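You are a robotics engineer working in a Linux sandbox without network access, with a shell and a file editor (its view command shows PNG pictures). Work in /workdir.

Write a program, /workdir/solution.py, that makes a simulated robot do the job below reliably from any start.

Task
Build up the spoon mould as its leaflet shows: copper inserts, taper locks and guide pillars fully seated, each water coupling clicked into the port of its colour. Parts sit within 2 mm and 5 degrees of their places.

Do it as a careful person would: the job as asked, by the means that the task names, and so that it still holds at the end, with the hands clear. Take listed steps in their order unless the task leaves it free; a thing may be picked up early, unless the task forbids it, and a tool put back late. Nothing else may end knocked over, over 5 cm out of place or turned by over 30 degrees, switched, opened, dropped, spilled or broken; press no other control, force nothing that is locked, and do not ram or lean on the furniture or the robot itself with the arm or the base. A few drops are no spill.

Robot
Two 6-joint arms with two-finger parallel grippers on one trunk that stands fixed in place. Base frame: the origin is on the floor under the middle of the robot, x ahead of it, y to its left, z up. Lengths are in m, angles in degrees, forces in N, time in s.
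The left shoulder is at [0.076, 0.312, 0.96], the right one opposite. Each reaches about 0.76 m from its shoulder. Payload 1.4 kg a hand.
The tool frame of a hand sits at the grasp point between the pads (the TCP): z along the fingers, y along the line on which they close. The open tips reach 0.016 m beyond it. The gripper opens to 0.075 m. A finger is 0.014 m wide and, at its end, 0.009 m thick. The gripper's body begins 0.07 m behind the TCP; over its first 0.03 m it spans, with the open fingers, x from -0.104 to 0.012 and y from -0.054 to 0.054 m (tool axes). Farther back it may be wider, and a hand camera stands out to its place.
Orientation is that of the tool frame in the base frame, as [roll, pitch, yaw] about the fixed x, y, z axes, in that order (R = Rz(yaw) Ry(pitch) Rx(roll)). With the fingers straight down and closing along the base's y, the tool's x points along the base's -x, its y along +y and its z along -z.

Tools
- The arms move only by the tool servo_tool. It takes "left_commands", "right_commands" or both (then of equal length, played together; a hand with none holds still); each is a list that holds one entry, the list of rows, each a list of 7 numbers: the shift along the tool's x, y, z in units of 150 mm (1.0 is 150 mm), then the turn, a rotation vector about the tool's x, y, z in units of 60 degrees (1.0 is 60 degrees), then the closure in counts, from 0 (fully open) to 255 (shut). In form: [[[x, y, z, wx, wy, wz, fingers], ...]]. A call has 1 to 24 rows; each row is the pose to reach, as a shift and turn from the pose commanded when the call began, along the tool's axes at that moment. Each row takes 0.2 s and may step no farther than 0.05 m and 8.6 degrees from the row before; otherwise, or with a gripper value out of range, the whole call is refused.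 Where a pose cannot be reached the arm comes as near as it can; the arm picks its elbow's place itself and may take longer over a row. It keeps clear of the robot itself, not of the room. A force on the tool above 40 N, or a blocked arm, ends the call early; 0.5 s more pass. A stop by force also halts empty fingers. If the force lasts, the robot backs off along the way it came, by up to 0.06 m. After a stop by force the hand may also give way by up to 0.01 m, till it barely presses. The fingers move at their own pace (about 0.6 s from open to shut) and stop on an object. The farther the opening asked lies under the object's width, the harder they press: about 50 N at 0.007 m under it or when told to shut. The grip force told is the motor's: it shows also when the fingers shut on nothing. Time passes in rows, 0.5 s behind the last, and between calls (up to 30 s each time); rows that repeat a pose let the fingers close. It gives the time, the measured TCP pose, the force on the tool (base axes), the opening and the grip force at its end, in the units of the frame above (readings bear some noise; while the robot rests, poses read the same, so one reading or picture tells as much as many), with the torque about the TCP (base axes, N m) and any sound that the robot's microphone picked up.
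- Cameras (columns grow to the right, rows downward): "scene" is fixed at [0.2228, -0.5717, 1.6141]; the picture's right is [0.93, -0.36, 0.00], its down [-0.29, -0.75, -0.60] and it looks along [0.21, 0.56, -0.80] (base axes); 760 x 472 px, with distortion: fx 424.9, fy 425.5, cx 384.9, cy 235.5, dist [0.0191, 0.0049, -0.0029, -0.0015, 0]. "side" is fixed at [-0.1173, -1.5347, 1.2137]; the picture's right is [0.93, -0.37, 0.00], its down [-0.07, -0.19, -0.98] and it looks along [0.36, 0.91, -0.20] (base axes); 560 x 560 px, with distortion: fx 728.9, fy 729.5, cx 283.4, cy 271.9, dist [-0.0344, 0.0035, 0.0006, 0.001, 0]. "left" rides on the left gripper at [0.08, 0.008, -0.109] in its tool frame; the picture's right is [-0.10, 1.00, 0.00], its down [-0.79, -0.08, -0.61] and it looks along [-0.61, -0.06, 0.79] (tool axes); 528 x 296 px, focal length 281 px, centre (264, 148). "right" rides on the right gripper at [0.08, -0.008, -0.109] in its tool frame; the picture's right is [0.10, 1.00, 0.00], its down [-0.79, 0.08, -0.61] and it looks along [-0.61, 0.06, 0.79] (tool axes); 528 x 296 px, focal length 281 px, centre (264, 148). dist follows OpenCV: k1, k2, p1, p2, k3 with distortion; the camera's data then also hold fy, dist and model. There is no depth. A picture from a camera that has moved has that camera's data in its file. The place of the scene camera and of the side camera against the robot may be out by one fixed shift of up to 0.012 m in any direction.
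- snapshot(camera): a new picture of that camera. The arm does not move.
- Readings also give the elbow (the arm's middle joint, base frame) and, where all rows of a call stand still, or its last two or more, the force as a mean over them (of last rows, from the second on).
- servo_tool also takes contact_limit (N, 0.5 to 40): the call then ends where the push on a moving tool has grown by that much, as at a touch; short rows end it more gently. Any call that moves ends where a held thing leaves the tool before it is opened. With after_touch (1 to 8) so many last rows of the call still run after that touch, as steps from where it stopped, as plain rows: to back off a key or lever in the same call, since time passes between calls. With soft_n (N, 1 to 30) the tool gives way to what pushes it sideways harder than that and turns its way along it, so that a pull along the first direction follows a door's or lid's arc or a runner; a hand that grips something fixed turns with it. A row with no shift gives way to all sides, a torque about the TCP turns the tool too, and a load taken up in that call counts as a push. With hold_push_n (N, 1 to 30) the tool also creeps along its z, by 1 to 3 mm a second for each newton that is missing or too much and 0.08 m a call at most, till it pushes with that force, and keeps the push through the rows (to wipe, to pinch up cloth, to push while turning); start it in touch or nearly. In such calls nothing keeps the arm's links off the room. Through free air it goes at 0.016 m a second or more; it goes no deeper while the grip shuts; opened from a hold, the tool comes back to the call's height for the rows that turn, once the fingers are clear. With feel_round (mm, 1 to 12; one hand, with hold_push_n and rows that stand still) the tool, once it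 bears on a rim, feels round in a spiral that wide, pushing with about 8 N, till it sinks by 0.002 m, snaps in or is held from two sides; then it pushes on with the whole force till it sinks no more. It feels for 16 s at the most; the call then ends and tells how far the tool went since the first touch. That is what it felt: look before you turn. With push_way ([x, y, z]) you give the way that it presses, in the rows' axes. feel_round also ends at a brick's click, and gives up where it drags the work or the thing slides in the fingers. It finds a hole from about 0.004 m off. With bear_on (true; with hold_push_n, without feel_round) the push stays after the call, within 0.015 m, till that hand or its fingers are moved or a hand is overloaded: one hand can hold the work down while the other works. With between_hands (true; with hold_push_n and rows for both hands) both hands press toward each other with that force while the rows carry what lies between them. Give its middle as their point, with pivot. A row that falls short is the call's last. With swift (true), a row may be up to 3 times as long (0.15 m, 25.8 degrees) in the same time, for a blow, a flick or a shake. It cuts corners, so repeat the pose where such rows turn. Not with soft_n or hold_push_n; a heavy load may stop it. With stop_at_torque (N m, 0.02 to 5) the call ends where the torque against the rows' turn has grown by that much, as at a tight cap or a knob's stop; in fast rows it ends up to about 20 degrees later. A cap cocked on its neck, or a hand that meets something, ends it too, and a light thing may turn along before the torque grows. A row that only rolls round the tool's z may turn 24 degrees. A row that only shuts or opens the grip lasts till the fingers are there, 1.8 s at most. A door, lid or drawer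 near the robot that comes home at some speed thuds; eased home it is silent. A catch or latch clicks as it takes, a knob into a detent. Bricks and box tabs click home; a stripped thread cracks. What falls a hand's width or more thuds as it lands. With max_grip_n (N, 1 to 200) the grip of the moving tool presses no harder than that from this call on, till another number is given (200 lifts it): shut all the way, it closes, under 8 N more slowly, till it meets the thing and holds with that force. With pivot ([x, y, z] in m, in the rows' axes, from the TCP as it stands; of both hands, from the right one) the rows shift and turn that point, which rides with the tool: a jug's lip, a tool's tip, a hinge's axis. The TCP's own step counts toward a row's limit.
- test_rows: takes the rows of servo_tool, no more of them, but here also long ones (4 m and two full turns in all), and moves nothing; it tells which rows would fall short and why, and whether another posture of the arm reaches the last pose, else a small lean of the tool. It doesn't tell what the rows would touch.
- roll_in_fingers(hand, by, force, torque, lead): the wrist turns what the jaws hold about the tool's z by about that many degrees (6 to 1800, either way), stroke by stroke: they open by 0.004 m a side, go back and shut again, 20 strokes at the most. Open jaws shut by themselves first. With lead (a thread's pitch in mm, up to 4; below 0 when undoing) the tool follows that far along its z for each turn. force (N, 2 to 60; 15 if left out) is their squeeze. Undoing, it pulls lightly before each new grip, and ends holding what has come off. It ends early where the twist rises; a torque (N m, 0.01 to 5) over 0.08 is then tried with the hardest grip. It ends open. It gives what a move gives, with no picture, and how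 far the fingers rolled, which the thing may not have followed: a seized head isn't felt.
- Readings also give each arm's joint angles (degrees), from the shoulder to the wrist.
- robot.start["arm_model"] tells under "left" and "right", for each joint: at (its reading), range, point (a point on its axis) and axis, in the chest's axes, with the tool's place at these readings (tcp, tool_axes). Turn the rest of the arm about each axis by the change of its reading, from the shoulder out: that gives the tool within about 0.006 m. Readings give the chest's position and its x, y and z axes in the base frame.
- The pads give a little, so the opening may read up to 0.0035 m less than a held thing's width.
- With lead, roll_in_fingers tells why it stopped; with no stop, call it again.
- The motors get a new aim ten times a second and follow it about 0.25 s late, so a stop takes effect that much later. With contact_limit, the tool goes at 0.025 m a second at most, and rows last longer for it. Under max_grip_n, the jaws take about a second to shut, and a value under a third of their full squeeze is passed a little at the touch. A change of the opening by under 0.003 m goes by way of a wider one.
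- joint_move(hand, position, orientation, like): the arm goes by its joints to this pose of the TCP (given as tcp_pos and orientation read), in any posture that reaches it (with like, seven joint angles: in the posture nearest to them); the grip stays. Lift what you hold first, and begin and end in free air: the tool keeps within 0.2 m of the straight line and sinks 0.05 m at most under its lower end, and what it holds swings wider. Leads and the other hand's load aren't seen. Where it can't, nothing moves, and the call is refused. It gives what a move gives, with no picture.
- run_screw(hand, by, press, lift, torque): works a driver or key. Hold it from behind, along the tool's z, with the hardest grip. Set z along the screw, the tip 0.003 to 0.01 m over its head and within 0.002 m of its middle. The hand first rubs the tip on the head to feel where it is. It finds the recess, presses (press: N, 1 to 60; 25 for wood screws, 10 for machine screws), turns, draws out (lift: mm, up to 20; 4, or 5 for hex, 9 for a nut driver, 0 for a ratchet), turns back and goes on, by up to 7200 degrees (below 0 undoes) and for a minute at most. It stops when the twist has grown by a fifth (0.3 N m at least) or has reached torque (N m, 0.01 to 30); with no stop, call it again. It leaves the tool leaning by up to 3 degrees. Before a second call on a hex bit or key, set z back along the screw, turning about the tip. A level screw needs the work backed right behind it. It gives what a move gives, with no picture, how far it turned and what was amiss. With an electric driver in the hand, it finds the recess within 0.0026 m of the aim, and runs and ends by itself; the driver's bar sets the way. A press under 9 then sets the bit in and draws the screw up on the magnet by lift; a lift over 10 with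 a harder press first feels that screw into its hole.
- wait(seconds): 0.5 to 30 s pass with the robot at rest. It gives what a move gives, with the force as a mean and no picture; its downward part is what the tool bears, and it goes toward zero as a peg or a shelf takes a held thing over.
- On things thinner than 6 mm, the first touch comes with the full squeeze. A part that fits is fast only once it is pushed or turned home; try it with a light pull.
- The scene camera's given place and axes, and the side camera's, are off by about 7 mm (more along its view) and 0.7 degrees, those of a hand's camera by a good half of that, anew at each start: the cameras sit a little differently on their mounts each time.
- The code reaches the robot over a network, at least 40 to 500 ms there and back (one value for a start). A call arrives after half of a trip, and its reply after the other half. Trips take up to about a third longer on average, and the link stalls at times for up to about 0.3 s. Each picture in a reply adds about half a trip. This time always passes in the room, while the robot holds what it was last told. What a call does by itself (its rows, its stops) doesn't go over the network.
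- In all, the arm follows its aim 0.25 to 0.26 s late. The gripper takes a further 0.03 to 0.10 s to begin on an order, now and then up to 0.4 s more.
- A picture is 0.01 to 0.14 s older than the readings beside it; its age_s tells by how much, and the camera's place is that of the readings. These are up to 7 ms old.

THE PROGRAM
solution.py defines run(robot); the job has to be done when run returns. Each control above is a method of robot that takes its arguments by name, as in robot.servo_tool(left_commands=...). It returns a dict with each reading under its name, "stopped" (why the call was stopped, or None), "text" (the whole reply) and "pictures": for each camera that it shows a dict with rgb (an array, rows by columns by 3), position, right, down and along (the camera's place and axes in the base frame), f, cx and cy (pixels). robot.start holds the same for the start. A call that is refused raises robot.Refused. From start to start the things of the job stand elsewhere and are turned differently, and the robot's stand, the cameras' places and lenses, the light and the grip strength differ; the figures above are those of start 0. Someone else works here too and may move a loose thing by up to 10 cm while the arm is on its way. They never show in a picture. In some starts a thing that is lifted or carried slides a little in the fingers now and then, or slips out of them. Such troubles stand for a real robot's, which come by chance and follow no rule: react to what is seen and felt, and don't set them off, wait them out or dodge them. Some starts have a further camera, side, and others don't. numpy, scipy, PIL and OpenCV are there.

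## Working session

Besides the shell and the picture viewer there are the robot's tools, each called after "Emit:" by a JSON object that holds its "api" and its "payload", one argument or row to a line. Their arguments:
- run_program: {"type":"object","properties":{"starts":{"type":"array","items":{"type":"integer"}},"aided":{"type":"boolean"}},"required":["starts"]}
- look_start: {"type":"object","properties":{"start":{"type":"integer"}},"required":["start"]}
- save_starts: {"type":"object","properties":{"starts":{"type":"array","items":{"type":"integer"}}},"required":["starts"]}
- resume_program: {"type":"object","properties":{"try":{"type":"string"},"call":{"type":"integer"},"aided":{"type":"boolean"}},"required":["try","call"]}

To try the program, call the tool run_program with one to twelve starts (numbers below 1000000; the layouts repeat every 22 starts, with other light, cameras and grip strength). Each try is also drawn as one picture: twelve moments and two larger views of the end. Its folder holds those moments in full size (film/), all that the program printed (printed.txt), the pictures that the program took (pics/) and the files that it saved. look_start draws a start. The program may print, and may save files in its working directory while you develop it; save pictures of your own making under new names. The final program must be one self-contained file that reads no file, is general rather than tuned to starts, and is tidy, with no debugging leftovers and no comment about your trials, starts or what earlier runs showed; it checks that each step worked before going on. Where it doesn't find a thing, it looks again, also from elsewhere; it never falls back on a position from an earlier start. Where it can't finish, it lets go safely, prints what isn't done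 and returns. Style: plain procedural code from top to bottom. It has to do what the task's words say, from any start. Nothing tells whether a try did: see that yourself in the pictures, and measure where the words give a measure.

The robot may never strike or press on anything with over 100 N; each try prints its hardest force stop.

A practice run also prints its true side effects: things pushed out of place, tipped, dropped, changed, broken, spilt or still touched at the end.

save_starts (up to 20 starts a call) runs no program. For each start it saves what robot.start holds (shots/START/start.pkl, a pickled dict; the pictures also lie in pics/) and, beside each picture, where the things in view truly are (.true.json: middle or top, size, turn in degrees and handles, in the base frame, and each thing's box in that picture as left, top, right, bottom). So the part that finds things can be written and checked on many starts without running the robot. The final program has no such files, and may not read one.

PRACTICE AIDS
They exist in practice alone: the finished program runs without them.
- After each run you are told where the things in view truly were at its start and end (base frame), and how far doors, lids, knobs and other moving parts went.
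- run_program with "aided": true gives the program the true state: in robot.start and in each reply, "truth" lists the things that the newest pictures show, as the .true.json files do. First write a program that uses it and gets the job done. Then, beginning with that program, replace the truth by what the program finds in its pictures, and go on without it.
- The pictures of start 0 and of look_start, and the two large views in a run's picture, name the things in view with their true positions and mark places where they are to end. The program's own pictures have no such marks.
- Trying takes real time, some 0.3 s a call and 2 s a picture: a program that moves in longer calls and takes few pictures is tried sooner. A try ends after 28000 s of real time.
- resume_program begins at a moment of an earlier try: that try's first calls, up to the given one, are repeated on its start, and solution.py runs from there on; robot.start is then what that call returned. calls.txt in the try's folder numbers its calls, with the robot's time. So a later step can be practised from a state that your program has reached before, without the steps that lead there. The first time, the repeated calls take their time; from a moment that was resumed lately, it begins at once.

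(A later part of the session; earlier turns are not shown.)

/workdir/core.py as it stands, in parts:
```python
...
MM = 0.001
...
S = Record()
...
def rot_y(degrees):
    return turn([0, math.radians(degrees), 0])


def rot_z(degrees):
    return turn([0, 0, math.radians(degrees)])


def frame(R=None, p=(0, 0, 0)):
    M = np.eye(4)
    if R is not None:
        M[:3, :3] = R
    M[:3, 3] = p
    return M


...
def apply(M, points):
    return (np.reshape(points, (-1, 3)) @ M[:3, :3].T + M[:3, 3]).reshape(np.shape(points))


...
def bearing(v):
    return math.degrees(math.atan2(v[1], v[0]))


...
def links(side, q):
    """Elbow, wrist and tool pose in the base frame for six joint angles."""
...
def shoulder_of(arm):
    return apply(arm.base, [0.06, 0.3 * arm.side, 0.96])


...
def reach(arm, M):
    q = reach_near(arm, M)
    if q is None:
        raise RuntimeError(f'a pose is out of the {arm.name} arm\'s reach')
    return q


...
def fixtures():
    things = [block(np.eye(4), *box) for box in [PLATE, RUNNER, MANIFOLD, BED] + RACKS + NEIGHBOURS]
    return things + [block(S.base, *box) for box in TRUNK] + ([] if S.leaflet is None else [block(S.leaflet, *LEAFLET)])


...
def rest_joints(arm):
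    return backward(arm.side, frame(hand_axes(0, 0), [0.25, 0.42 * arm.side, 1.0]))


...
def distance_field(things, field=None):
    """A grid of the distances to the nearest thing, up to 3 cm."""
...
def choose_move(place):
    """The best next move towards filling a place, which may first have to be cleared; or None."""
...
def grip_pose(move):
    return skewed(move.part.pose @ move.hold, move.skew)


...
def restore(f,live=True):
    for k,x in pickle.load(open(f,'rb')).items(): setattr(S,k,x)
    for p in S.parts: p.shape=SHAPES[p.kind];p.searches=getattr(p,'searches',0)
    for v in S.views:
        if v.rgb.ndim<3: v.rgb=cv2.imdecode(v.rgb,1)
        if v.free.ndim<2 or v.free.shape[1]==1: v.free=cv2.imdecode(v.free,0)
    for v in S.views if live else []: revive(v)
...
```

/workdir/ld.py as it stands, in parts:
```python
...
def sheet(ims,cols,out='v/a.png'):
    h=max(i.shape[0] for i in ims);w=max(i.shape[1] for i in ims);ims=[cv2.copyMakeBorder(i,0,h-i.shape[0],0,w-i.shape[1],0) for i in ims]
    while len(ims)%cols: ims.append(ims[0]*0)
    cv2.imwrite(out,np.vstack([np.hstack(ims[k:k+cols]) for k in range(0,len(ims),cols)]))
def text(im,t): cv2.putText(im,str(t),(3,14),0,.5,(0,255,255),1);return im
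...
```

View /workdir/runs/056_start323/film.png

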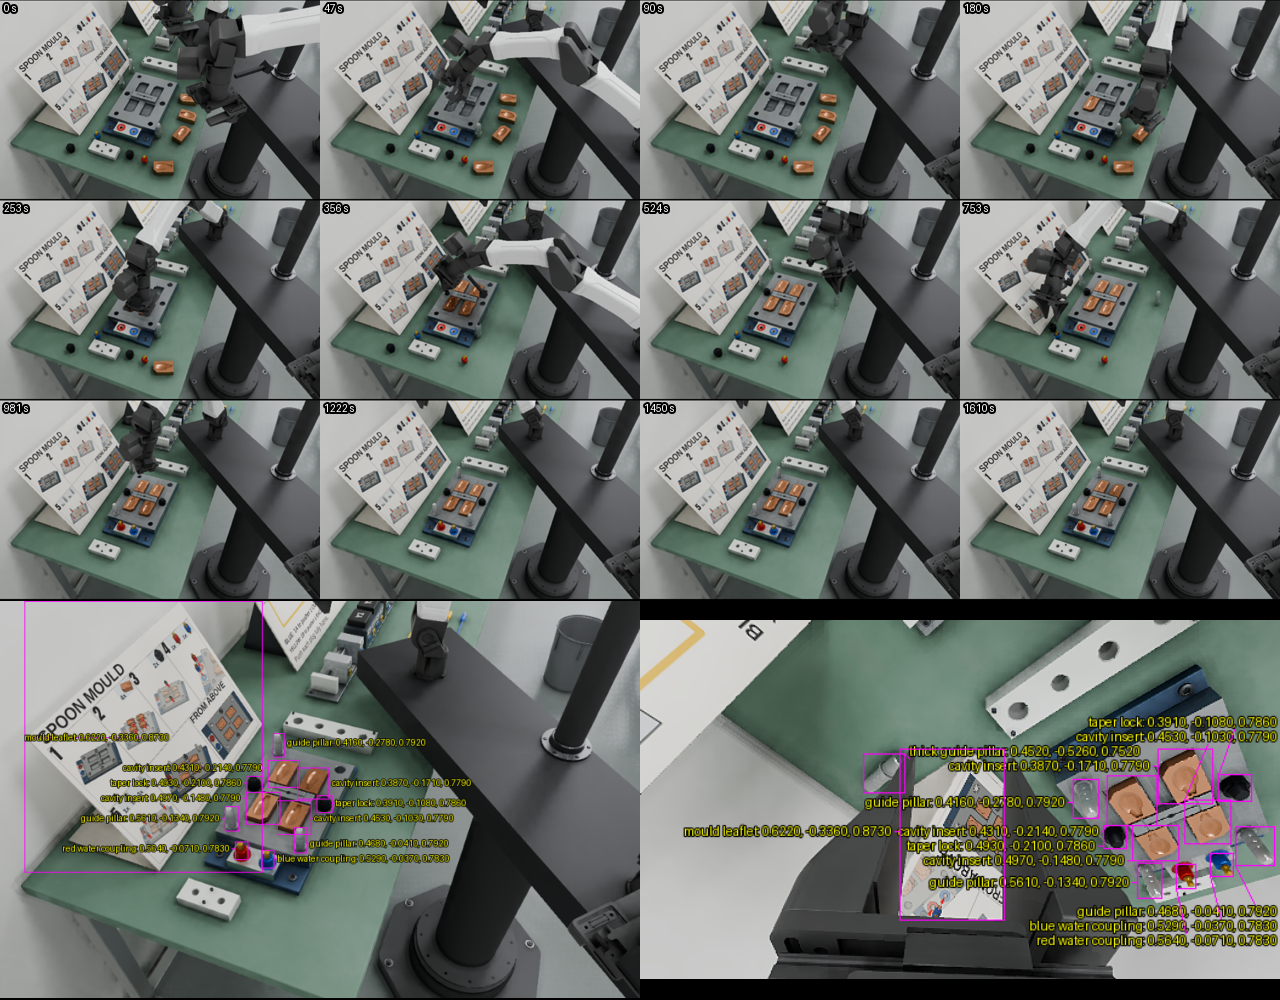

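View /workdir/runs/056_start281/film.png

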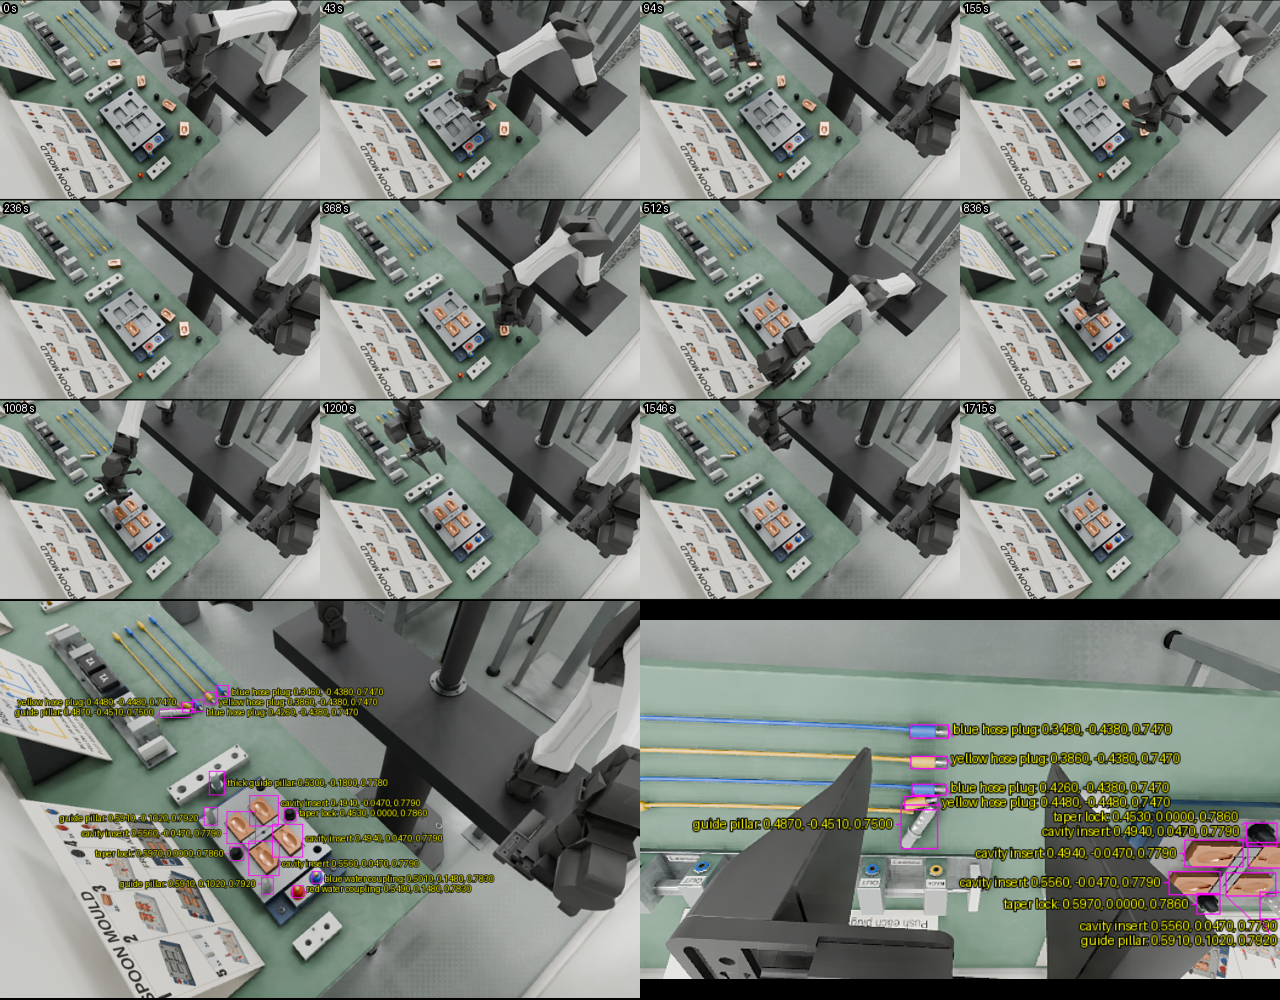

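```bash
cd /workdir; ls runs/056_start323/film; sed -n 515,540p runs/056_start323/calls.txt | tr '\n' ';'; ls runs/056_start323/pics | grep png | tail -8; cat > t128.py <<'EOF'
from ld import *
fs=sorted(glob.glob('runs/056_start323/pics/*_right.png'))[-5:]+['runs/056_start323/pics/000_side.png']
ims=[]
for f in fs:
    i=cv2.imread(f)
    if i is None: continue
    ims.append(text(np.ascontiguousarray(cv2.resize(i[::-1,::-1],None,fx=1.3,fy=1.3) if 'right' in f else cv2.resize(i,(385,385))),f[-14:]))
sheet(ims,2)
core.restore('runs/052_start301/S.pkl',False);S.field=distance_field(fixtures());S.failures=[]
print('leaflet',S.leaflet[:3,3]/MM,bearing(S.leaflet[:3,1]),'shoulder',shoulder_of(S.arms[1])/MM)
p=S.places[-1].part;S.places[-1].part=None;p.seated=False;p.fallen=True;p.takes=0
for a in S.arms: a.q=rest_joints(a);a.held=None;a.fix=np.eye(4)
for yaw in (14,104,194,284):
    R=rot_z(yaw)@rot_y(94);p.pose=frame(R,np.array([.266,-.253,-.028])-R[:,2]*.038)
    m=choose_move(S.places[-1])
    if m is None: print(yaw,None);continue
    a=m.arm;h=grip_pose(m);q=reach(a,h);e,w,_=links(a.side,q)
    print(yaw,round(m.cost,1),m.note,'q',q.round(),'z',h[:3,2],'elbow',apply(a.base,e)/MM,'wrist',apply(a.base,w)/MM)
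EOF
python t128.py
```

```text
00_0s.png
01_47s.png
02_90s.png
03_180s.png
04_253s.png
05_356s.png
06_524s.png
07_753s.png
08_981s.png
09_1222s.png
10_1450s.png
11_1610s.png
515 1070.2 s servo_tool;516 1071.1 s joint_move;517 1071.3 s snapshot;518 1075.1 s servo_tool;519 1077.6 s servo_tool;520 1080.8 s servo_tool;521 1081.9 s servo_tool;522 1083.0 s servo_tool;523 1086.0 s servo_tool;524 1087.7 s wait;525 1088.7 s joint_move;526 1092.6 s servo_tool;527 1093.5 s joint_move;528 1093.8 s snapshot;529 1097.5 s servo_tool;530 1098.4 s joint_move;531 1098.6 s snapshot;532 1105.5 s servo_tool;533 1124.8 s servo_tool;534 1126.5 s wait;535 1127.4 s joint_move;536 1140.7 s servo_tool;537 1142.4 s wait;538 1143.3 s joint_move;539 1156.2 s servo_tool;540 1157.9 s wait;538_right.png
548_right.png
556_right.png
560_right.png
563_right.png
567_right.png
579_right.png
582_right.png
leaflet [156.   0. -40.] 91.0 shoulder [-183.59 -383.25  180.64]
14 10.0 (1, (0, 140.0, 45, 0), [0, 0], 4.8, 5.2) q [-34.  41. 120. -22.  78.   9.] z [ 0.66  0.34 -0.67] elbow [   1.24 -346.76  384.3 ] wrist [ 138.81 -319.87  174.6 ]
104 9.6 (1, (0, 140.0, 54, 0), [-12, 0], 4.4, 5.2) q [-39.  55.  81.  45.  44. -84.] z [-0.03  0.72 -0.69] elbow [  48.77 -356.37  335.7 ] wrist [ 262.02 -331.52  203.29]
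194 5.5 (0, (0, -50.0, 54, 0), [0, 0], 4.8, 0.8) q [-32.  37. 125. -21.  84.   4.] z [ 0.65  0.26 -0.71] elbow [ -12.97 -341.59  394.22] wrist [ 120.62 -309.56  182.68]
284 15.2 (1, (0, -40.0, 9, 0), [0, 0], 8.0, 7.2) q [ -39.   66.   62.   69.   37. -105.] z [-0.2   0.78 -0.59] elbow [  74.41 -357.17  292.44] wrist [ 304.1  -333.77  190.86]
```

View /workdir/v/a.png

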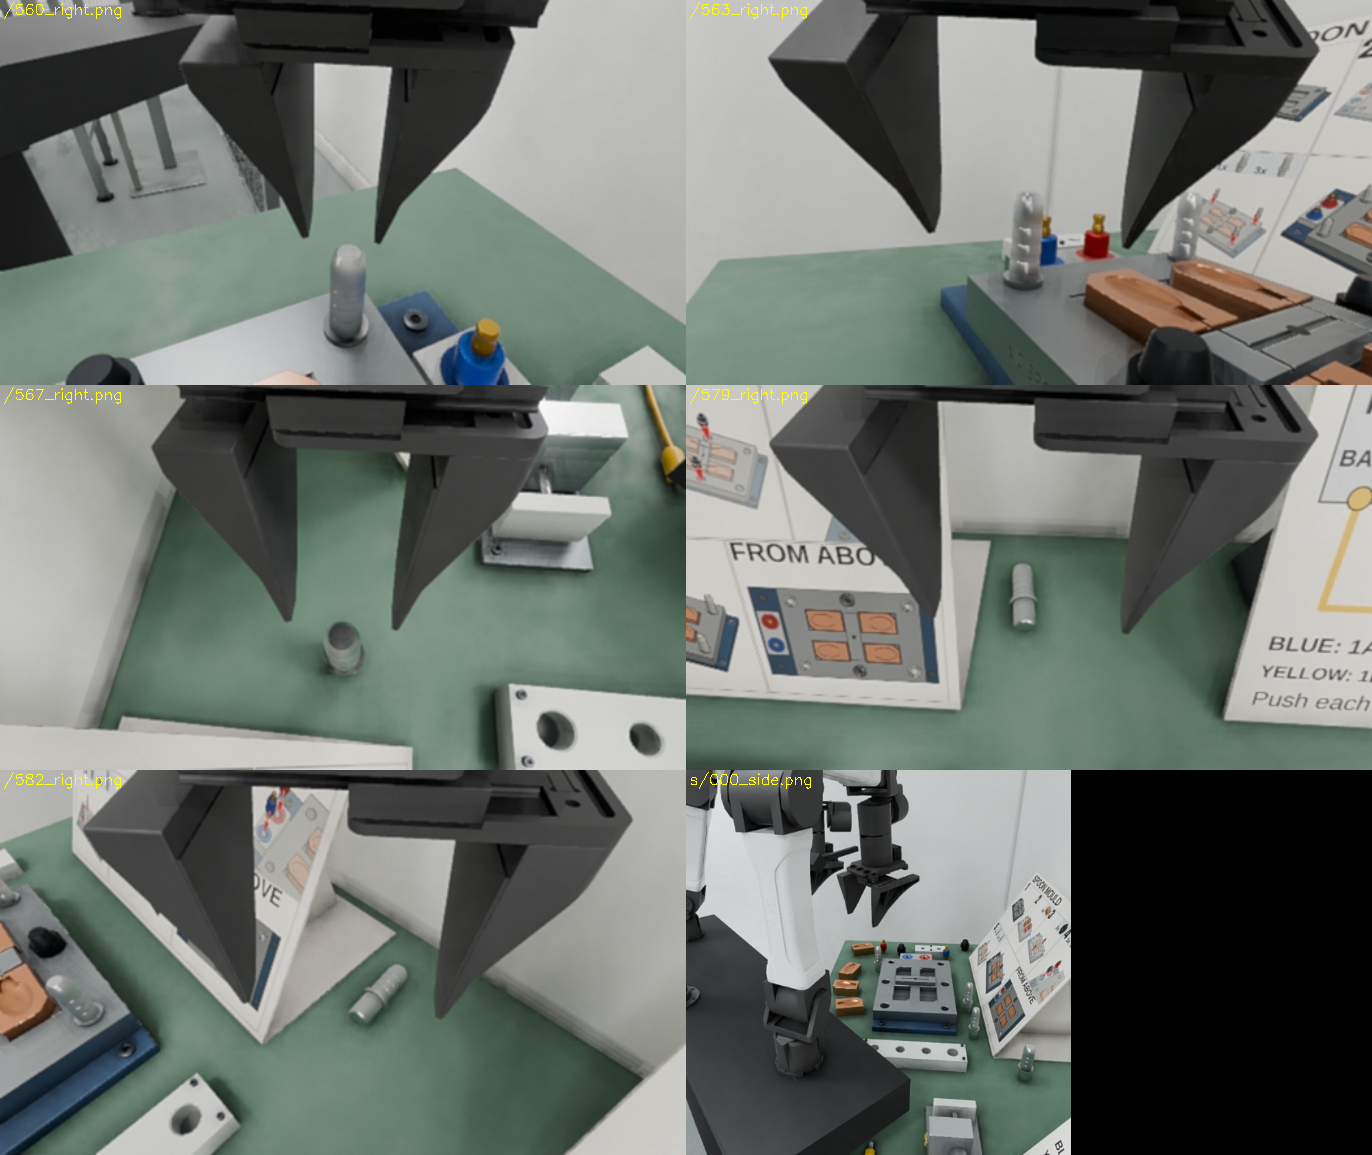

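```bash
cd /workdir; wc -l src/*; cat src/6_room*; cat src/8_plan*
```

```text
   214 src/1_core.py
   187 src/2_move.py
   206 src/3_see.py
   151 src/4_mould.py
    84 src/5_parts.py
   196 src/6_room.py
   305 src/7_find.py
   326 src/8_plan.py
   246 src/9_look.py
   550 src/9_work.py
    61 src/9_zdev.py
  2526 total
# ---------------------------------------------------------------- keeping clear

# The robot's beam and the feet of its arms, with a berth (base frame, mm).
TRUNK = [((-100, -460, 600), (195, 460, 850)), ((-30, 220, 850), (150, 380, 1040)), ((-30, -380, 850), (150, -220, 1040))]
# The leaflet's face in a frame of its own, whose z runs up the sheet from the middle of its lower edge.
LEAFLET, LEAFLET_LEAN = ((0, -210, 0), (60, 210, 297)), 27


def filled(low, high, spacing):
    """Points all over the faces of a box."""
    axes = [np.linspace(a, b, max(2, math.ceil((b - a) / spacing) + 1)) for a, b in zip(low, high)]
    points = np.stack(np.meshgrid(*axes), -1).reshape(-1, 3)
    return points[((points == low) | (points == high)).any(1)]


def finger_points():
    """Points on the wedge of one finger (mm)."""
    points = []
    for z in (16, 11, 6, 0, -6, -13, -21, -30, -42, -55, -70):
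        far, thick = max(-7 - 1.1 * (16 - z), -100), np.interp(z, [-47, -11, 16], [23, 9.5, 8])
        points += [(x, y, z) for x in np.linspace(7, far, min(3 + (16 - z) // 9, 8)) for y in (0, thick)]
    points += [(7, np.interp(z, [-47, -11], [23, 9.5]) * share, z) for z in (-17, -26, -36, -48) for share in (0.2, 0.7)]
    return np.array(points)


FINGER_POINTS = finger_points()
# The gripper's body, its neck, the camera's stalk and the camera.
BODY_POINTS = np.vstack([filled((-104, -55, -100), (12, 55, -67), 18), filled((-76, -32, -205), (-12, 32, -119), 22),
                         filled((14, -10, -126), (80, 10, -114), 20),
                         filled((-20, -11, -17), (20, 11, -1), 14) @ rot_y(-38).T[[1, 0, 2]] + [80, 0, -109]])
# The wrist's motor, which does not roll with the hand, measured from the axis of that roll.
ROLL_AXIS, MOTOR_POINTS = np.array([-44, 0, 0]), filled((-95, -32, -205), (-60, 32, -138), 28)


def fingers_at(width):
    finger = FINGER_POINTS * MM + [0, width / 2, 0]
    return np.vstack([finger, finger * [1, -1, 1]])


def hand_points(width):
    motors = [(MOTOR_POINTS @ rot_z(roll) + ROLL_AXIS) * MM for roll in (-90, 0, 90)]
    return np.vstack([fingers_at(width), BODY_POINTS * MM] + motors)


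def block(pose, low, high, round_=False):
    """An obstacle: a box in a frame of its own (mm), or the upright cylinder inside that box."""
    middle = apply(pose, np.add(low, high) / 2 * MM)
    return Record(inward=inverse(frame(pose[:3, :3], middle)), middle=middle, half=np.subtract(high, low) / 2 * MM, round=round_)


def arm_blocks(arm):
    """An arm as obstacles, with the berth that the robot itself insists on."""
    M, (elbow, wrist, _) = tool_pose(arm), links(arm.side, arm.q)
    along = rot_z(bearing(wrist - elbow)) @ rot_y(-math.degrees(math.asin((wrist - elbow)[2] / FOREARM)))
    return [block(M, (-130, -100, -260), (40, 100, -45)), block(M, (-70, -70, -45), (30, 70, 40)),
            block(M, (40, -45, -150), (125, 45, -75)), block(arm.base @ frame(along, elbow), (-60, -65, -75), (310, 65, 65))]


def part_blocks(part):
    return [block(part.pose, *box, part.kind != 'insert') for box in part.shape.boxes]


def fixtures():
    things = [block(np.eye(4), *box) for box in [PLATE, RUNNER, MANIFOLD, BED] + RACKS + NEIGHBOURS]
    return things + [block(S.base, *box) for box in TRUNK] + ([] if S.leaflet is None else [block(S.leaflet, *LEAFLET)])


def bodies(*without):
    return [body for part in S.parts if part.pose is not None and all(part is not one for one in without)
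            for body in part_blocks(part)]


def scenery(without=None):
    return fixtures() + bodies(without)


def obstacles(arm, without=None):
    """All that an arm has to keep clear of."""
    return scenery(without) + arm_blocks(other_arm(arm))


def hidden(things, points, eye):
    """Which points lie behind any of these things, seen from the eye."""
    middle, behind = points.mean(0), np.zeros(len(points), bool)
    size, way = length(points - middle).max(), eye - middle
    for thing in things:
        nearest = middle + way * np.clip((thing.middle - middle) @ way / (way @ way), 0, 1)
        if length(thing.middle - nearest) < length(thing.half) + size:
            behind |= hidden_by([(MM - thing.half, thing.half - MM)], apply(thing.inward, points), apply(thing.inward, eye))
    return behind


def distances(thing, points):
    out = np.abs(apply(thing.inward, points)) - thing.half
    if thing.round:
        out = np.stack([length(out[..., :2] + thing.half[:2]) - thing.half[0], out[..., 2]], -1)
    return length(np.maximum(out, 0)) + np.minimum(out.max(-1), 0)


def clearance(points, things, enough=0.03, floor=TABLE):
    """Smallest distance from the points to the table or a thing, up to what is enough."""
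    least = min(enough, points[:, 2].min() - floor)
    low, high = points.min(0), points.max(0)
    for thing in things:
        if length(np.clip(thing.middle, low, high) - thing.middle) < length(thing.half) + least:
            least = min(least, distances(thing, points).min())
    return least


def carried_points(arm):
    points = hand_points(arm.width)
    return points if arm.held is None else np.vstack([points, apply(arm.held.in_hand, arm.held.shape.points)])


def upright_path(arm, q, rise):
    """Joint angles on the way up from these, drawing in where the elbow would else get too straight; or None."""
    M, path = tool_pose(arm, q), []
    inward = rot_z(bearing(shoulder_of(arm) - M[:3, 3]))[:, 0]
    for height in np.linspace(0, rise, 1 + math.ceil(rise / 0.025))[1:]:
        choices = (reach_near(arm, shifted(M, UP * height + inward * draw)) for draw in np.arange(0, 0.07, 0.003))
        path.append(next((one for one in choices if one is not None and one[2] > min(EASY_ELBOW, q[2] + 100 * height)), None))
    return None if any(one is None for one in path) else path


def route(arm, goal):
    """Up, across and down to the goal's joint angles, no higher than the things on the way demand."""
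    here, there, points, things = tool_pose(arm), tool_pose(arm, goal), carried_points(arm), obstacles(arm, arm.held)
    ends = [clearance(apply(M, points), things) for M in (here, there)]
    best, best_room = joint_line(arm.q, goal), -1.0
    floor = TABLE + 0.062 * (length((there - here)[:2, 3]) > 0.06)
    for height in np.arange(min(here[2, 3], there[2, 3]), 0.26, 0.02):
        up, down = (upright_path(arm, q, max(0.0, height - M[2, 3])) for q, M in ((arm.q, here), (goal, there)))
        if up is None or down is None:
            continue
        start, end = ([arm.q] + up)[-1], ([goal] + down)[-1]
        room = min(clearance(apply(tool_pose(arm, q), points), things, floor=floor) for q in [start] + joint_line(start, end, 2.5))
        if room > best_room:
            best, best_room = up + joint_line(start, end) + ([goal] + down)[-2::-1], room
        if room > 0.022 or (room > 0.8 * min(ends) > 0.004 and np.abs(end - start).max() < 6):
            break
    return best


def travel(arm, M):
    """Take a hand to a pose, with the other arm out of the way unless it holds a part.

    Rows count from the robot's own aim, which may creep; the closing joint move pins it down again.
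    """
    if other_arm(arm).held is None:
        park(other_arm(arm))
    arm.fix = frame(p=-UP * SAG * (arm.held.shape.weight if arm.held else 0))
    follow(arm, route(arm, reach(arm, M)))
    joint_move(arm, arm.aim)


def rest_joints(arm):
    return backward(arm.side, frame(hand_axes(0, 0), [0.25, 0.42 * arm.side, 1.0]))


def parked(arm):
    return np.abs(arm.q - rest_joints(arm)).max() < 6


def park(arm):
    if not parked(arm):
        follow(arm, route(arm, rest_joints(arm)))


def viewpoint(arm, target, distance, steepness, swing=0.0, heading=None, across=(0, 0, 0)):
    """A pose of the hand from which its camera sees the target clear of the fingers, or None.

    It looks down by about `steepness`, along `heading` or else turned by `swing` from straight out,
    and squarely to the direction `across`.
    """
    heading = bearing(target - shoulder_of(arm)) + swing if heading is None else heading
    grid = np.meshgrid(heading + span(90, 15), np.arange(-40, 66, 5), span(90, 30), span(0.45, 0.45), (0.85, 1, 1.15, 1.3, 1.5, 1.8))
    headings, tilts, rolls, asides, scales = (x.ravel() for x in grid)
    hands = np.tile(np.eye(4), (len(tilts), 1, 1))
    hands[:, :3, :3] = Rotation.from_euler('ZYZ', np.c_[headings, 180 - tilts, rolls], degrees=True).as_matrix()
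    rays = np.einsum('nij,nj->ni', (hands @ arm.mount)[:, :3, :3], np.c_[asides, -0.22 + 0 * asides, 1 + 0 * asides])
    rays /= length(rays)[:, None]
    eyes = target - rays * distance * scales[:, None]
    hands[:, :3, 3] = eyes - (hands @ arm.mount)[:, :3, 3]
    slopes, turns = np.degrees(np.arcsin(-rays[:, 2])), np.degrees(np.arctan2(*(rays @ rot_z(heading))[:, 1::-1].T))
    cost = np.abs(turns) * math.cos(math.radians(steepness)) / 14 + np.abs(slopes - steepness) / 10 + np.abs(scales - 1) / 0.2
    cost += np.abs(rolls) / 45 + np.abs(asides) / 0.35 + 25 * np.abs(rays @ across)
    cost += 5 * hidden_by([PLATE, MANIFOLD] + RACKS, eyes / MM, target / MM)
    q, spare = true_joints(arm, hands)
    possible = np.flatnonzero((spare.min(1) > 5) & (q[:, 2] > EASY_ELBOW) & (slopes > 10))
    points, things = carried_points(arm), obstacles(arm, arm.held)
    for M in hands[possible[np.argsort(cost[possible])[:400]]]:
        if clearance(apply(M, points), things, 0.05) > S.caution:
            return M
    return None


# ---------------------------------------------------------------- choosing grips and moves

GRIP_POINT = np.array([0.002, 0.0, 0.011])
# Grips from the side: the height of the pads' middle, how far that lies beyond the part's axis, the width to allow for (mm)
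# and what the grip costs.
COUPLING_GRIPS = [(23.5, 0, 19, 0), (29, 0, 19, 2), (29, -3, 19, 6), (43, 0, 9.5, 4.5), (43, -3, 9.5, 9)]
PILLAR_GRIPS = [(9, 0, 5), (45, 0, 0), (54, 0, 0.3), (64, 0, 2), (70, 0, 6), (64, -4, 6), (70, -4, 10)]
SIDE_GRIPS = {'insert': [(height, 0, width, 0) for width in (62, 38) for height in (13, 24.3, -0.3)],
              'red': COUPLING_GRIPS, 'blue': COUPLING_GRIPS,
              'lock': [(18.5, 0, 26, 0), (23, 1, 26, 2), (18.5, -3, 26, 5), (33, 2.5, 23, 6), (34, 0.5, 23, 10)],
              'pillar': [(height, beyond, 16, cost) for height, beyond, cost in PILLAR_GRIPS],
              'thick': [(height, beyond, 20, cost) for height, beyond, cost in PILLAR_GRIPS]}
# How deep the hand has to take a part before it lets go, and what it costs not to take it all the way.
RELEASE_DEPTHS = {'insert': [(0.002, 0), (-0.002, 5)], 'lock': [(0.006, 0), (0.001, 3), (-0.003, 6)],
                  'red': [(0.014, 0), (0.006, 4)], 'blue': [(0.014, 0), (0.006, 4)],
                  'pillar': [(0.026, 0), (0.012, 4)], 'thick': [(0.026, 0), (0.012, 4)]}
NO_MOVE = Record(cost=math.inf, pick=math.inf, effort=math.inf, part=None)
FIELD_LOW, FIELD_STEP, FIELD_SIZE = np.array([-0.46, -0.60, -0.048]), 0.004, (205, 290, 76)


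def distance_field(things, field=None):
    """A grid of the distances to the nearest thing, up to 3 cm."""
    field = np.full(FIELD_SIZE, 0.03, np.float32) if field is None else field.copy()
    for thing in things:
        extent = np.abs(thing.inward[:3, :3].T) @ thing.half + 0.034
        low, high = (np.clip((thing.middle + way * extent - FIELD_LOW) / FIELD_STEP, 0, FIELD_SIZE).astype(int) for way in (-1, 1))
        for first in range(low[0], high[0], 12):
            cells = (slice(first, min(first + 12, high[0])), *map(slice, low[1:], high[1:]))
            field[cells] = np.minimum(field[cells], distances(thing, FIELD_LOW + FIELD_STEP * np.moveaxis(np.mgrid[cells], 0, -1)))
    return field


def field_without(part):
    return distance_field(bodies(part), S.field)


def room(field, poses, points, floor=TABLE):
    """For each pose, the smallest distance of these points to the table or a thing."""
    least = np.empty(len(poses))
    for first in range(0, len(poses), 200):
        placed = apply_each(poses[first:first + 200], points)
        near = placed[..., 2] - floor
        cells = np.clip((placed - FIELD_LOW) / FIELD_STEP, 0, np.subtract(FIELD_SIZE, 1))
        close = field[tuple(np.moveaxis(cells.astype(int), -1, 0))] < 0.029
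        near[close] = np.minimum(near[close], map_coordinates(field, cells[close].T, order=1))
        least[first:first + 200] = near.min(1)
    return np.minimum(least, 0.03)


def hold_at(R, height):
    """The hand's pose in a part's frame, with the middle of the pads on its axis at this height (mm)."""
    return frame(R, UP * height * MM - R @ GRIP_POINT)


def spun(kind, hold, stops):
    """The hand's poses that give the same hold, turned about the part's axis."""
    return np.array([hold] if kind == 'insert' else [frame(rot_z(spin)) @ hold for spin in np.arange(0, 360, 7.5 if stops else 15)])


def grips_for(kind, stops):
    """The ways to hold a part; the more stops on the table are allowed, the more unusual ways."""
    grips, own = [], part_blocks(Record(kind=kind, shape=SHAPES[kind], pose=np.eye(4)))
    tilts = [np.r_[-40:78:5], np.r_[-40:35:5, 35:57:2.5, 57.5:70:1.25, 70:78:2.5], np.r_[-180:-40:10, -40:80:5, 80:180:10]][min(stops, 2)]
    for height, beyond, width, cost in SIDE_GRIPS[kind]:
        for tilt in tilts if beyond >= 0 else tilts[(tilts > 48) & (stops == 1)]:
            for spin in {62: (90, -90), 38: (0, 180)}.get(width, (0,)):
                hold = shifted(hold_at(hand_axes(spin, tilt), height), [beyond * MM * np.clip(tilt / 45, -1, 1), 0, 0])
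                gap = clearance(apply(hold, fingers_at(width * MM + 0.008)), own, floor=-1) / MM
                if gap > -0.5 and (-45 < tilt < 80 or cost != 2) and (height > 10 or stops > 1):
                    grips.append(Record(holds=spun(kind, hold, stops), width=width * MM, cost=cost + max(0, 3 - gap) ** 2 / 2))
                    grips[-1].note = (spin, float(tilt), height, beyond) #DEV
    if stops > 1 and kind in ('lock', 'red', 'blue'):
        for way in (90, -90):
            hold = hold_at(rot_y(90) @ rot_z(way), SHAPES[kind].height / MM / 2)
            grips.append(Record(holds=spun(kind, hold, stops), width=SHAPES[kind].height, cost=4))
            grips[-1].note = 'ends' #DEV
    return grips


def strain(arm, hands, width, field):
    """How awkward each pose of the hand is: near to things, to the end of the reach or to a failure. Infinite if impossible."""
    cost = np.full(len(hands), np.inf)
    good = np.flatnonzero(hands[:, 2, 2] < -0.2)
    q, spare = true_joints(arm, hands[good])
    good, q, spare = (x[spare.min(1) > 0] for x in (good, q, spare))
    fingers = room(field, hands[good], fingers_at(width), TABLE - 0.006) / MM
    good, q, spare, fingers = (x[fingers > -2.5] for x in (good, q, spare, fingers))
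    wrists = hands[good] @ frame(p=ROLL_AXIS * MM)
    wrists[:, :3, :3] = wrists[:, :3, :3] @ Rotation.from_rotvec(np.outer(arm.side * q[:, 5], UP), degrees=True).as_matrix()
    body = np.minimum(room(field, hands[good], BODY_POINTS * MM), room(field, wrists, MOTOR_POINTS * MM)) / MM
    terms = [(10 - fingers) / 5, (3 - fingers) / 1.2, (25 - body) / 10, (7 - body) / 2, (55 - q[:, 2]) / 15, (EASY_ELBOW - q[:, 2]) / 4,
             np.maximum(0, 12 - spare[:, [0, 1, 3, 4, 5]]).sum(1) / 6]
    cost[good] = (np.maximum(terms, 0) ** 2).sum(0) + np.where(body < -3, np.inf, 0)
    for failed in S.failures:
        change = hands[good] - failed
        cost[good] += 3 * np.exp(-(change[:, :3, :3] ** 2).sum((1, 2)) / 0.3 - (length(change[:, :3, 3]) / 0.012) ** 2)
    return cost


def skewed(hands, skew):
    """Poses of the hand turned about the middle of its pads: round the upright, then round its heading.

    Shutting the fingers turns the part to suit them.
    """
    turned = frame(rot_z(skew[0])) @ hands
    cants = Rotation.from_rotvec(np.cross(turned[..., :3, 1], UP).reshape(-1, 3) * skew[1], degrees=True).as_matrix()
    turned[..., :3, :3] = cants.reshape(turned[..., :3, :3].shape) @ turned[..., :3, :3]
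    return shifted(turned, (hands - turned)[..., :3, :] @ np.r_[GRIP_POINT, 1])


def skewed_width(width, skew):
    """How wide the fingers have to be to pass a part that lies askew between them."""
    slant = math.tan(math.radians(length(skew)))
    return width + slant * (0.008 + 0.010 * slant)


def grip_strains(poses, grips, wanted, field, every=1, skew=(0, 0), cant=0.2):
    """Strain and best hold for each pose of a part, arm and wanted grip, of every so many holds that are level enough."""
    cost = np.full((len(poses), 2, len(grips)), np.inf)
    spin = np.zeros(cost.shape, int)
    for g, grip in enumerate(grips):
        hands, width = poses[:, None] @ grip.holds[::every], min(0.075, skewed_width(grip.width, skew) + 0.009)
        level = np.abs(hands[..., 2, 1]) < cant
        if not level.any() or length(skew) > 25 and grip.width > 0.03:
            continue
        hands = skewed(hands[level], skew) if any(skew) else hands[level]
        for a in np.flatnonzero(wanted[:, g]):
            each = np.full(level.shape, np.inf)
            each[level] = strain(S.arms[a], hands, width, field) + (hands[:, 2, 1] / 0.15) ** 2
            cost[:, a, g], spin[:, a, g] = each.min(1), every * each.argmin(1)
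    return cost, spin


def seat_costs(place, grips, wanted, field):
    """Cost, best hold and depth of seating a part, for each arm and grip."""
    depths, extras = np.array(RELEASE_DEPTHS[place.kind]).T
    poses = np.array([shifted(mouth_pose(place), -UP * depth) for depth in depths])
    cost, spin = grip_strains(poses, grips, wanted, field)
    tilts = np.array([180 - lean(grip.holds[0]) for grip in grips])
    cost += extras[:, None, None] + np.abs(tilts - 20) / 40
    for a, arm in enumerate(S.arms):
        for g in np.flatnonzero(np.isfinite(cost[:, a]).any(0)):
            above = shifted(mouth_pose(place), UP * 0.025) @ grips[g].holds[spin[:, a, g]]
            cost[true_joints(arm, above)[1].min(1) <= 0, a, g] = np.inf
    best = cost.argmin(0)
    return cost.min(0), np.take_along_axis(spin, best[None], 0)[0], depths[best]


def spare_poses(kind, fallen, field, shunned):
    """Poses in which a part may be set down on the free table before the robot, and what each costs."""
    spots = np.array([frame(p=(x, y, TABLE)) for x in (-0.19, -0.163, -0.135, -0.09, -0.05) for y in np.arange(-0.35, 0.281, 0.035)])
    spots = spots[[all(length((spot[:3, 3] - point)[:2]) > 0.05 for point in shunned) for spot in spots]]
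    poses = []
    for posture in rests(kind, False) + [pose for pose in rests(kind, True) if fallen and 80 < lean(pose) < 100]:
        posture = shifted(posture, -apply(posture, UP * SHAPES[kind].height / 2) * [1, 1, 0])
        poses.append((spots if lean(posture) < 20 else spots[len(poses) % 3::3]) @ posture)
    poses = np.vstack(poses)
    gap = room(field, poses, SHAPES[kind].points, -1)
    return poses[gap > 0.012], (0.03 - gap[gap > 0.012]) / 0.012


def skews_for(part):
    """The angles by which the hand may be off the way that a part lies or stands."""
    if part.kind == 'insert':
        return [(angle, 0) for angle in span(24, 12)]
    return [(angle, 0) for angle in span(60, 12)] if lean(part.pose) > 45 else [(0, angle) for angle in span(18, 9)]


def pick_costs(part, grips, field, skews=((0, 0),)):
    """Cost, best hold and best skew of picking up a part, for each arm and grip."""
    wanted, cant = np.full((2, len(grips)), part.in_hand is None), 0.55 if part.kind == 'insert' else 0.3
    cost, spin = np.array([grip_strains(part.pose[None], grips, wanted, field, 1, skew, cant) for skew in skews])[:, :, 0].swapaxes(0, 1)
    cost += (length(skews)[:, None, None] / 8) ** 2 + [grip.cost for grip in grips]
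    best = cost.argmin(0)
    return cost.min(0), np.take_along_axis(spin, best[None], 0)[0].astype(int), np.array(skews)[best]


def best_move(part, place, field, stops, shunned=()):
    """The first move of the cheapest way for a part into a place, or without one just out of the way.

    It may take up to so many stops on the table, which keep away from the shunned points.
    """
    grips = grips_for(part.kind, stops)
    if part.in_hand is not None:
        grips.append(Record(holds=spun(part.kind, inverse(part.in_hand), stops), width=part.width, cost=0))
        grips[-1].note = 'held' #DEV
    pick, pick_spin, skew = pick_costs(part, grips, field)
    pick[[arm.held is part for arm in S.arms], -1] = 0
    wanted = np.isfinite(pick) | (stops > 0)
    onward, spin, depth = seat_costs(place, grips, wanted, field) if place else np.zeros((3, 2, len(grips)))
    goal = np.tile(mouth_pose(place) if place else np.eye(4), (2, len(grips), 1, 1))
    best = NO_MOVE
    for stop in range(0 if place else 1, stops + 1):
        if stop == 1:
            if part.in_hand is None and pick.min() > 4:
                pick, pick_spin, skew = pick_costs(part, grips, field, skews_for(part))
            poses, pose_cost = spare_poses(part.kind, stops > 1, field, shunned)
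            wanted = (pick < pick.min() + 8) | (onward < onward.min() + 4) & (place is not None) | (stops > 1)
            table, table_spin = grip_strains(poses, grips, wanted, field, 4)
        if stop:
            pause = (table + onward + [grip.cost for grip in grips]).min((1, 2)) + pose_cost + (8 if part.kind in COUPLINGS else 4)
            choice = (table + pause[:, None, None]).argmin(0)
            onward, spin = (np.take_along_axis(x, choice[None], 0)[0] for x in (table + pause[:, None, None], table_spin))
            goal = poses[choice]
        total = pick + onward
        a, g = np.unravel_index(total.argmin(), total.shape)
        if total[a, g] < best.cost:
            hold = grips[g].holds[pick_spin[a, g]]
            best = Record(cost=total[a, g], pick=pick[a, g], arm=S.arms[a], part=part, place=None if stop else place,
                          depth=depth[a, g], hold=hold, stroke=None, skew=skew[a, g], width=grips[g].width,
                          goal=goal[a, g] @ grips[g].holds[spin[a, g]] @ inverse(hold))
            best.note = (stop, grips[g].note, skew[a, g].tolist(), round(float(pick[a, g]), 1), round(float(onward[a, g]), 1)) #DEV
        if best.cost < min(pick.min(), 10) + 6 + 4 * stop or stop and not np.isfinite(pick).any() or not np.isfinite(onward).any():
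            break
    return best


def stops_for(part):
    return 3 if part.fallen else 1


def clearing_move(part, place, cost):
    """A move that takes another loose part out of the way, if that is what makes this one so hard."""
    others = [other for other in loose_parts() if other is not part]
    move = best_move(part, place, distance_field(bodies(part, *others), S.field), stops_for(part))
    if not others or not move.cost < cost - 8:
        return None
    points = np.vstack([apply(pose @ move.hold, hand_points(move.width + 0.010)) for pose in (part.pose, move.goal)])
    blocker = min(others, key=lambda other: clearance(points, part_blocks(other), 1, -1))
    move = best_move(blocker, None, field_without(blocker), stops_for(blocker), points[::25])
    return move if move.cost < cost else None


def useful_strokes(part, field):
    """Short level strokes that nothing bars for a part and that make it easier to pick up, each with its gain."""
    strokes = np.vstack([np.zeros(3)] + [ring((0, 0, 0), size, 24)[:, :3] for size in (0.035, 0.065)])
    poses = np.array([[shifted(part.pose, stroke * share) for share in np.linspace(0, 1, 7)] for stroke in strokes])
    gaps = room(field, poses.reshape(-1, 4, 4), part.shape.points, -1).reshape(len(strokes), -1)
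    ends, grips = poses[:, -1, :3, 3], grips_for(part.kind, stops_for(part))
    margins = np.minimum(ends[:, :2] / MM - TABLE_LOW, TABLE_HIGH - ends[:, :2] / MM).min(1)
    free = (gaps.min(1) > min(gaps[0, 0], 0.004) - 0.001) & (margins > 20)
    picks = grip_strains(poses[:, -1], grips, np.full((2, len(grips)), True), field, 2, cant=0.55)[0] + [grip.cost for grip in grips]
    far = np.min([length(ends - shoulder_of(arm)) for arm in S.arms], 0)
    costs = np.minimum(picks.min((1, 2)), 30) / 2 + np.maximum(far - 0.6, 0) / 0.005 + (0.03 - gaps[:, -1]) / 0.015
    return [(stroke, gain) for stroke, gain in zip(strokes[free], costs[0] - costs[free]) if gain > 2]


def rod_grabs(part, arm):
    """Moves that take a standing pillar by its top to shove this part with: the easiest for each slant of the hand."""
    grabs = {}
    for rod in [rod for rod in loose_parts() if rod.shape.height > 0.07 and not rod.fallen and rod is not part]:
        field = field_without(rod)
        for tilt, height in product(range(20, 71, 10), (64, 69)):
            holds, width = spun(rod.kind, hold_at(hand_axes(0, tilt), height), 0), 2 * rod.shape.bodies[0][2] * MM
            costs = strain(arm, rod.pose @ holds, width + 0.009, field) + 3 * rod.takes + (height - 64) / 5
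            if costs.min() < grabs.get((tilt, height), NO_MOVE).cost:
                grabs[tilt, height] = Record(cost=costs.min(), arm=arm, part=rod, hold=holds[costs.argmin()], skew=(0, 0), width=width)
    return grabs.values()


def shoving_move(part):
    """The best stroke with the foot of a held pillar to shove a part to where it is easier to grip."""
    field, own, best = field_without(part), distance_field(part_blocks(part)), NO_MOVE
    middle = apply(part.pose, UP * part.shape.height / 2)
    drop = middle[2] - apply(part.pose, part.shape.points)[:, 2].min() - 0.008
    headings, slants = (x.ravel() for x in np.meshgrid(span(45, 15), range(0, 41, 5)))
    strokes = useful_strokes(part, field)
    for arm in S.arms if strokes else []:
        out, grabs = bearing(middle - shoulder_of(arm)), rod_grabs(part, arm)
        rods = np.array([frame(rot_z(out + heading) @ rot_y(-slant), middle) for heading, slant in zip(headings, slants)])
        rods = shifted(rods, -rods[:, :3, 2] * drop / rods[:, 2:3, 2])
        for stroke, gain in strokes:
            way, starts, points = stroke / length(stroke), rods.copy(), SHAPES['pillar'].points
            for _ in range(35):
                starts[room(own, starts, points, -1) < 0.008, :3, 3] -= 0.002 * way
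            poses = np.vstack([shifted(starts, (stroke + 0.008 * way) * share) for share in (0, 0.33, 0.67, 1)])
            barred = (room(field, poses, points, -1) < 0.002).reshape(4, -1).any(0)
            for grab in grabs:
                hold = frame(rot_z(-bearing(grab.hold[:3, 2]))) @ grab.hold
                costs = strain(arm, poses @ hold, grab.width, field).reshape(4, -1).max(0) + (slants / 20) ** 2 + grab.cost
                costs[barred] = math.inf
                if costs.min() - gain < best.cost:
                    best = Record(cost=costs.min() - gain, effort=costs.min(), arm=arm, part=part, grab=grab,
                                  hand=starts[costs.argmin()] @ hold, stroke=stroke + 0.008 * way)
                    best.goal, best.note = shifted(part.pose, stroke), ('shove', grab.part.pose[:2, 3] / MM, round(180 - lean(hold)), headings[costs.argmin()], slants[costs.argmin()], round(float(gain), 1), round(float(grab.cost), 1)) #DEV
    return best


def lying_in(place):
    """The loose parts that are in or over a place."""
    points = np.vstack([apply(pose, SHAPES[place.kind].points) for pose in (seat_pose(place), mouth_pose(place))])
    return [part for part in loose_parts() if clearance(points, part_blocks(part), floor=-1) < 0.001]


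def choose_move(place):
    """The best next move towards filling a place, which may first have to be cleared; or None."""
    intruders, best = lying_in(place), NO_MOVE
    parts = held_parts() or intruders or [part for part in loose_parts() if part.kind == place.kind]
    for direct, part in product((True, False), parts):
        goal = place if part.kind == place.kind and all(other is part for other in intruders) else None
        if direct and goal or not direct and best.cost > 6:
            move = best_move(part, goal, field_without(part), 0 if direct else max(stops_for(part), 2 * (goal is None)))
            best = Record(**{**vars(move), 'cost': move.cost + part.takes}) if move.cost + part.takes < best.cost else best
    if best.cost > 14 and parts and not held_parts():
        best = clearing_move(best.part or parts[0], place, best.cost) or best
    if parts and not held_parts():
        part = best.part or parts[0]
        hardship = best.pick + 5 * part.takes
        may_topple = part.shape.height > 0.04 and not part.fallen
        shove = shoving_move(part) if hardship > (28 if may_topple else 14) else NO_MOVE
        best = shove if shove.effort + 7 < hardship else best
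    return best if best.cost < math.inf else None


def shut_in(part):
    """Whether the parts that are seated before it would make a part much harder to pick up."""
    last = max(i for i, place in enumerate(S.places) if place.kind == part.kind)
    seated = [Record(kind=place.kind, shape=SHAPES[place.kind], pose=seat_pose(place)) for place in S.places[:last]]
    field = field_without(part)
    later = distance_field([body for other in seated for body in part_blocks(other)], field)
    if pick_costs(part, grips_for(part.kind, 0), later)[0].min() < 5:
        return False
    grips = grips_for(part.kind, stops_for(part))
    return pick_costs(part, grips, later)[0].min() > pick_costs(part, grips, field)[0].min() + 4
```

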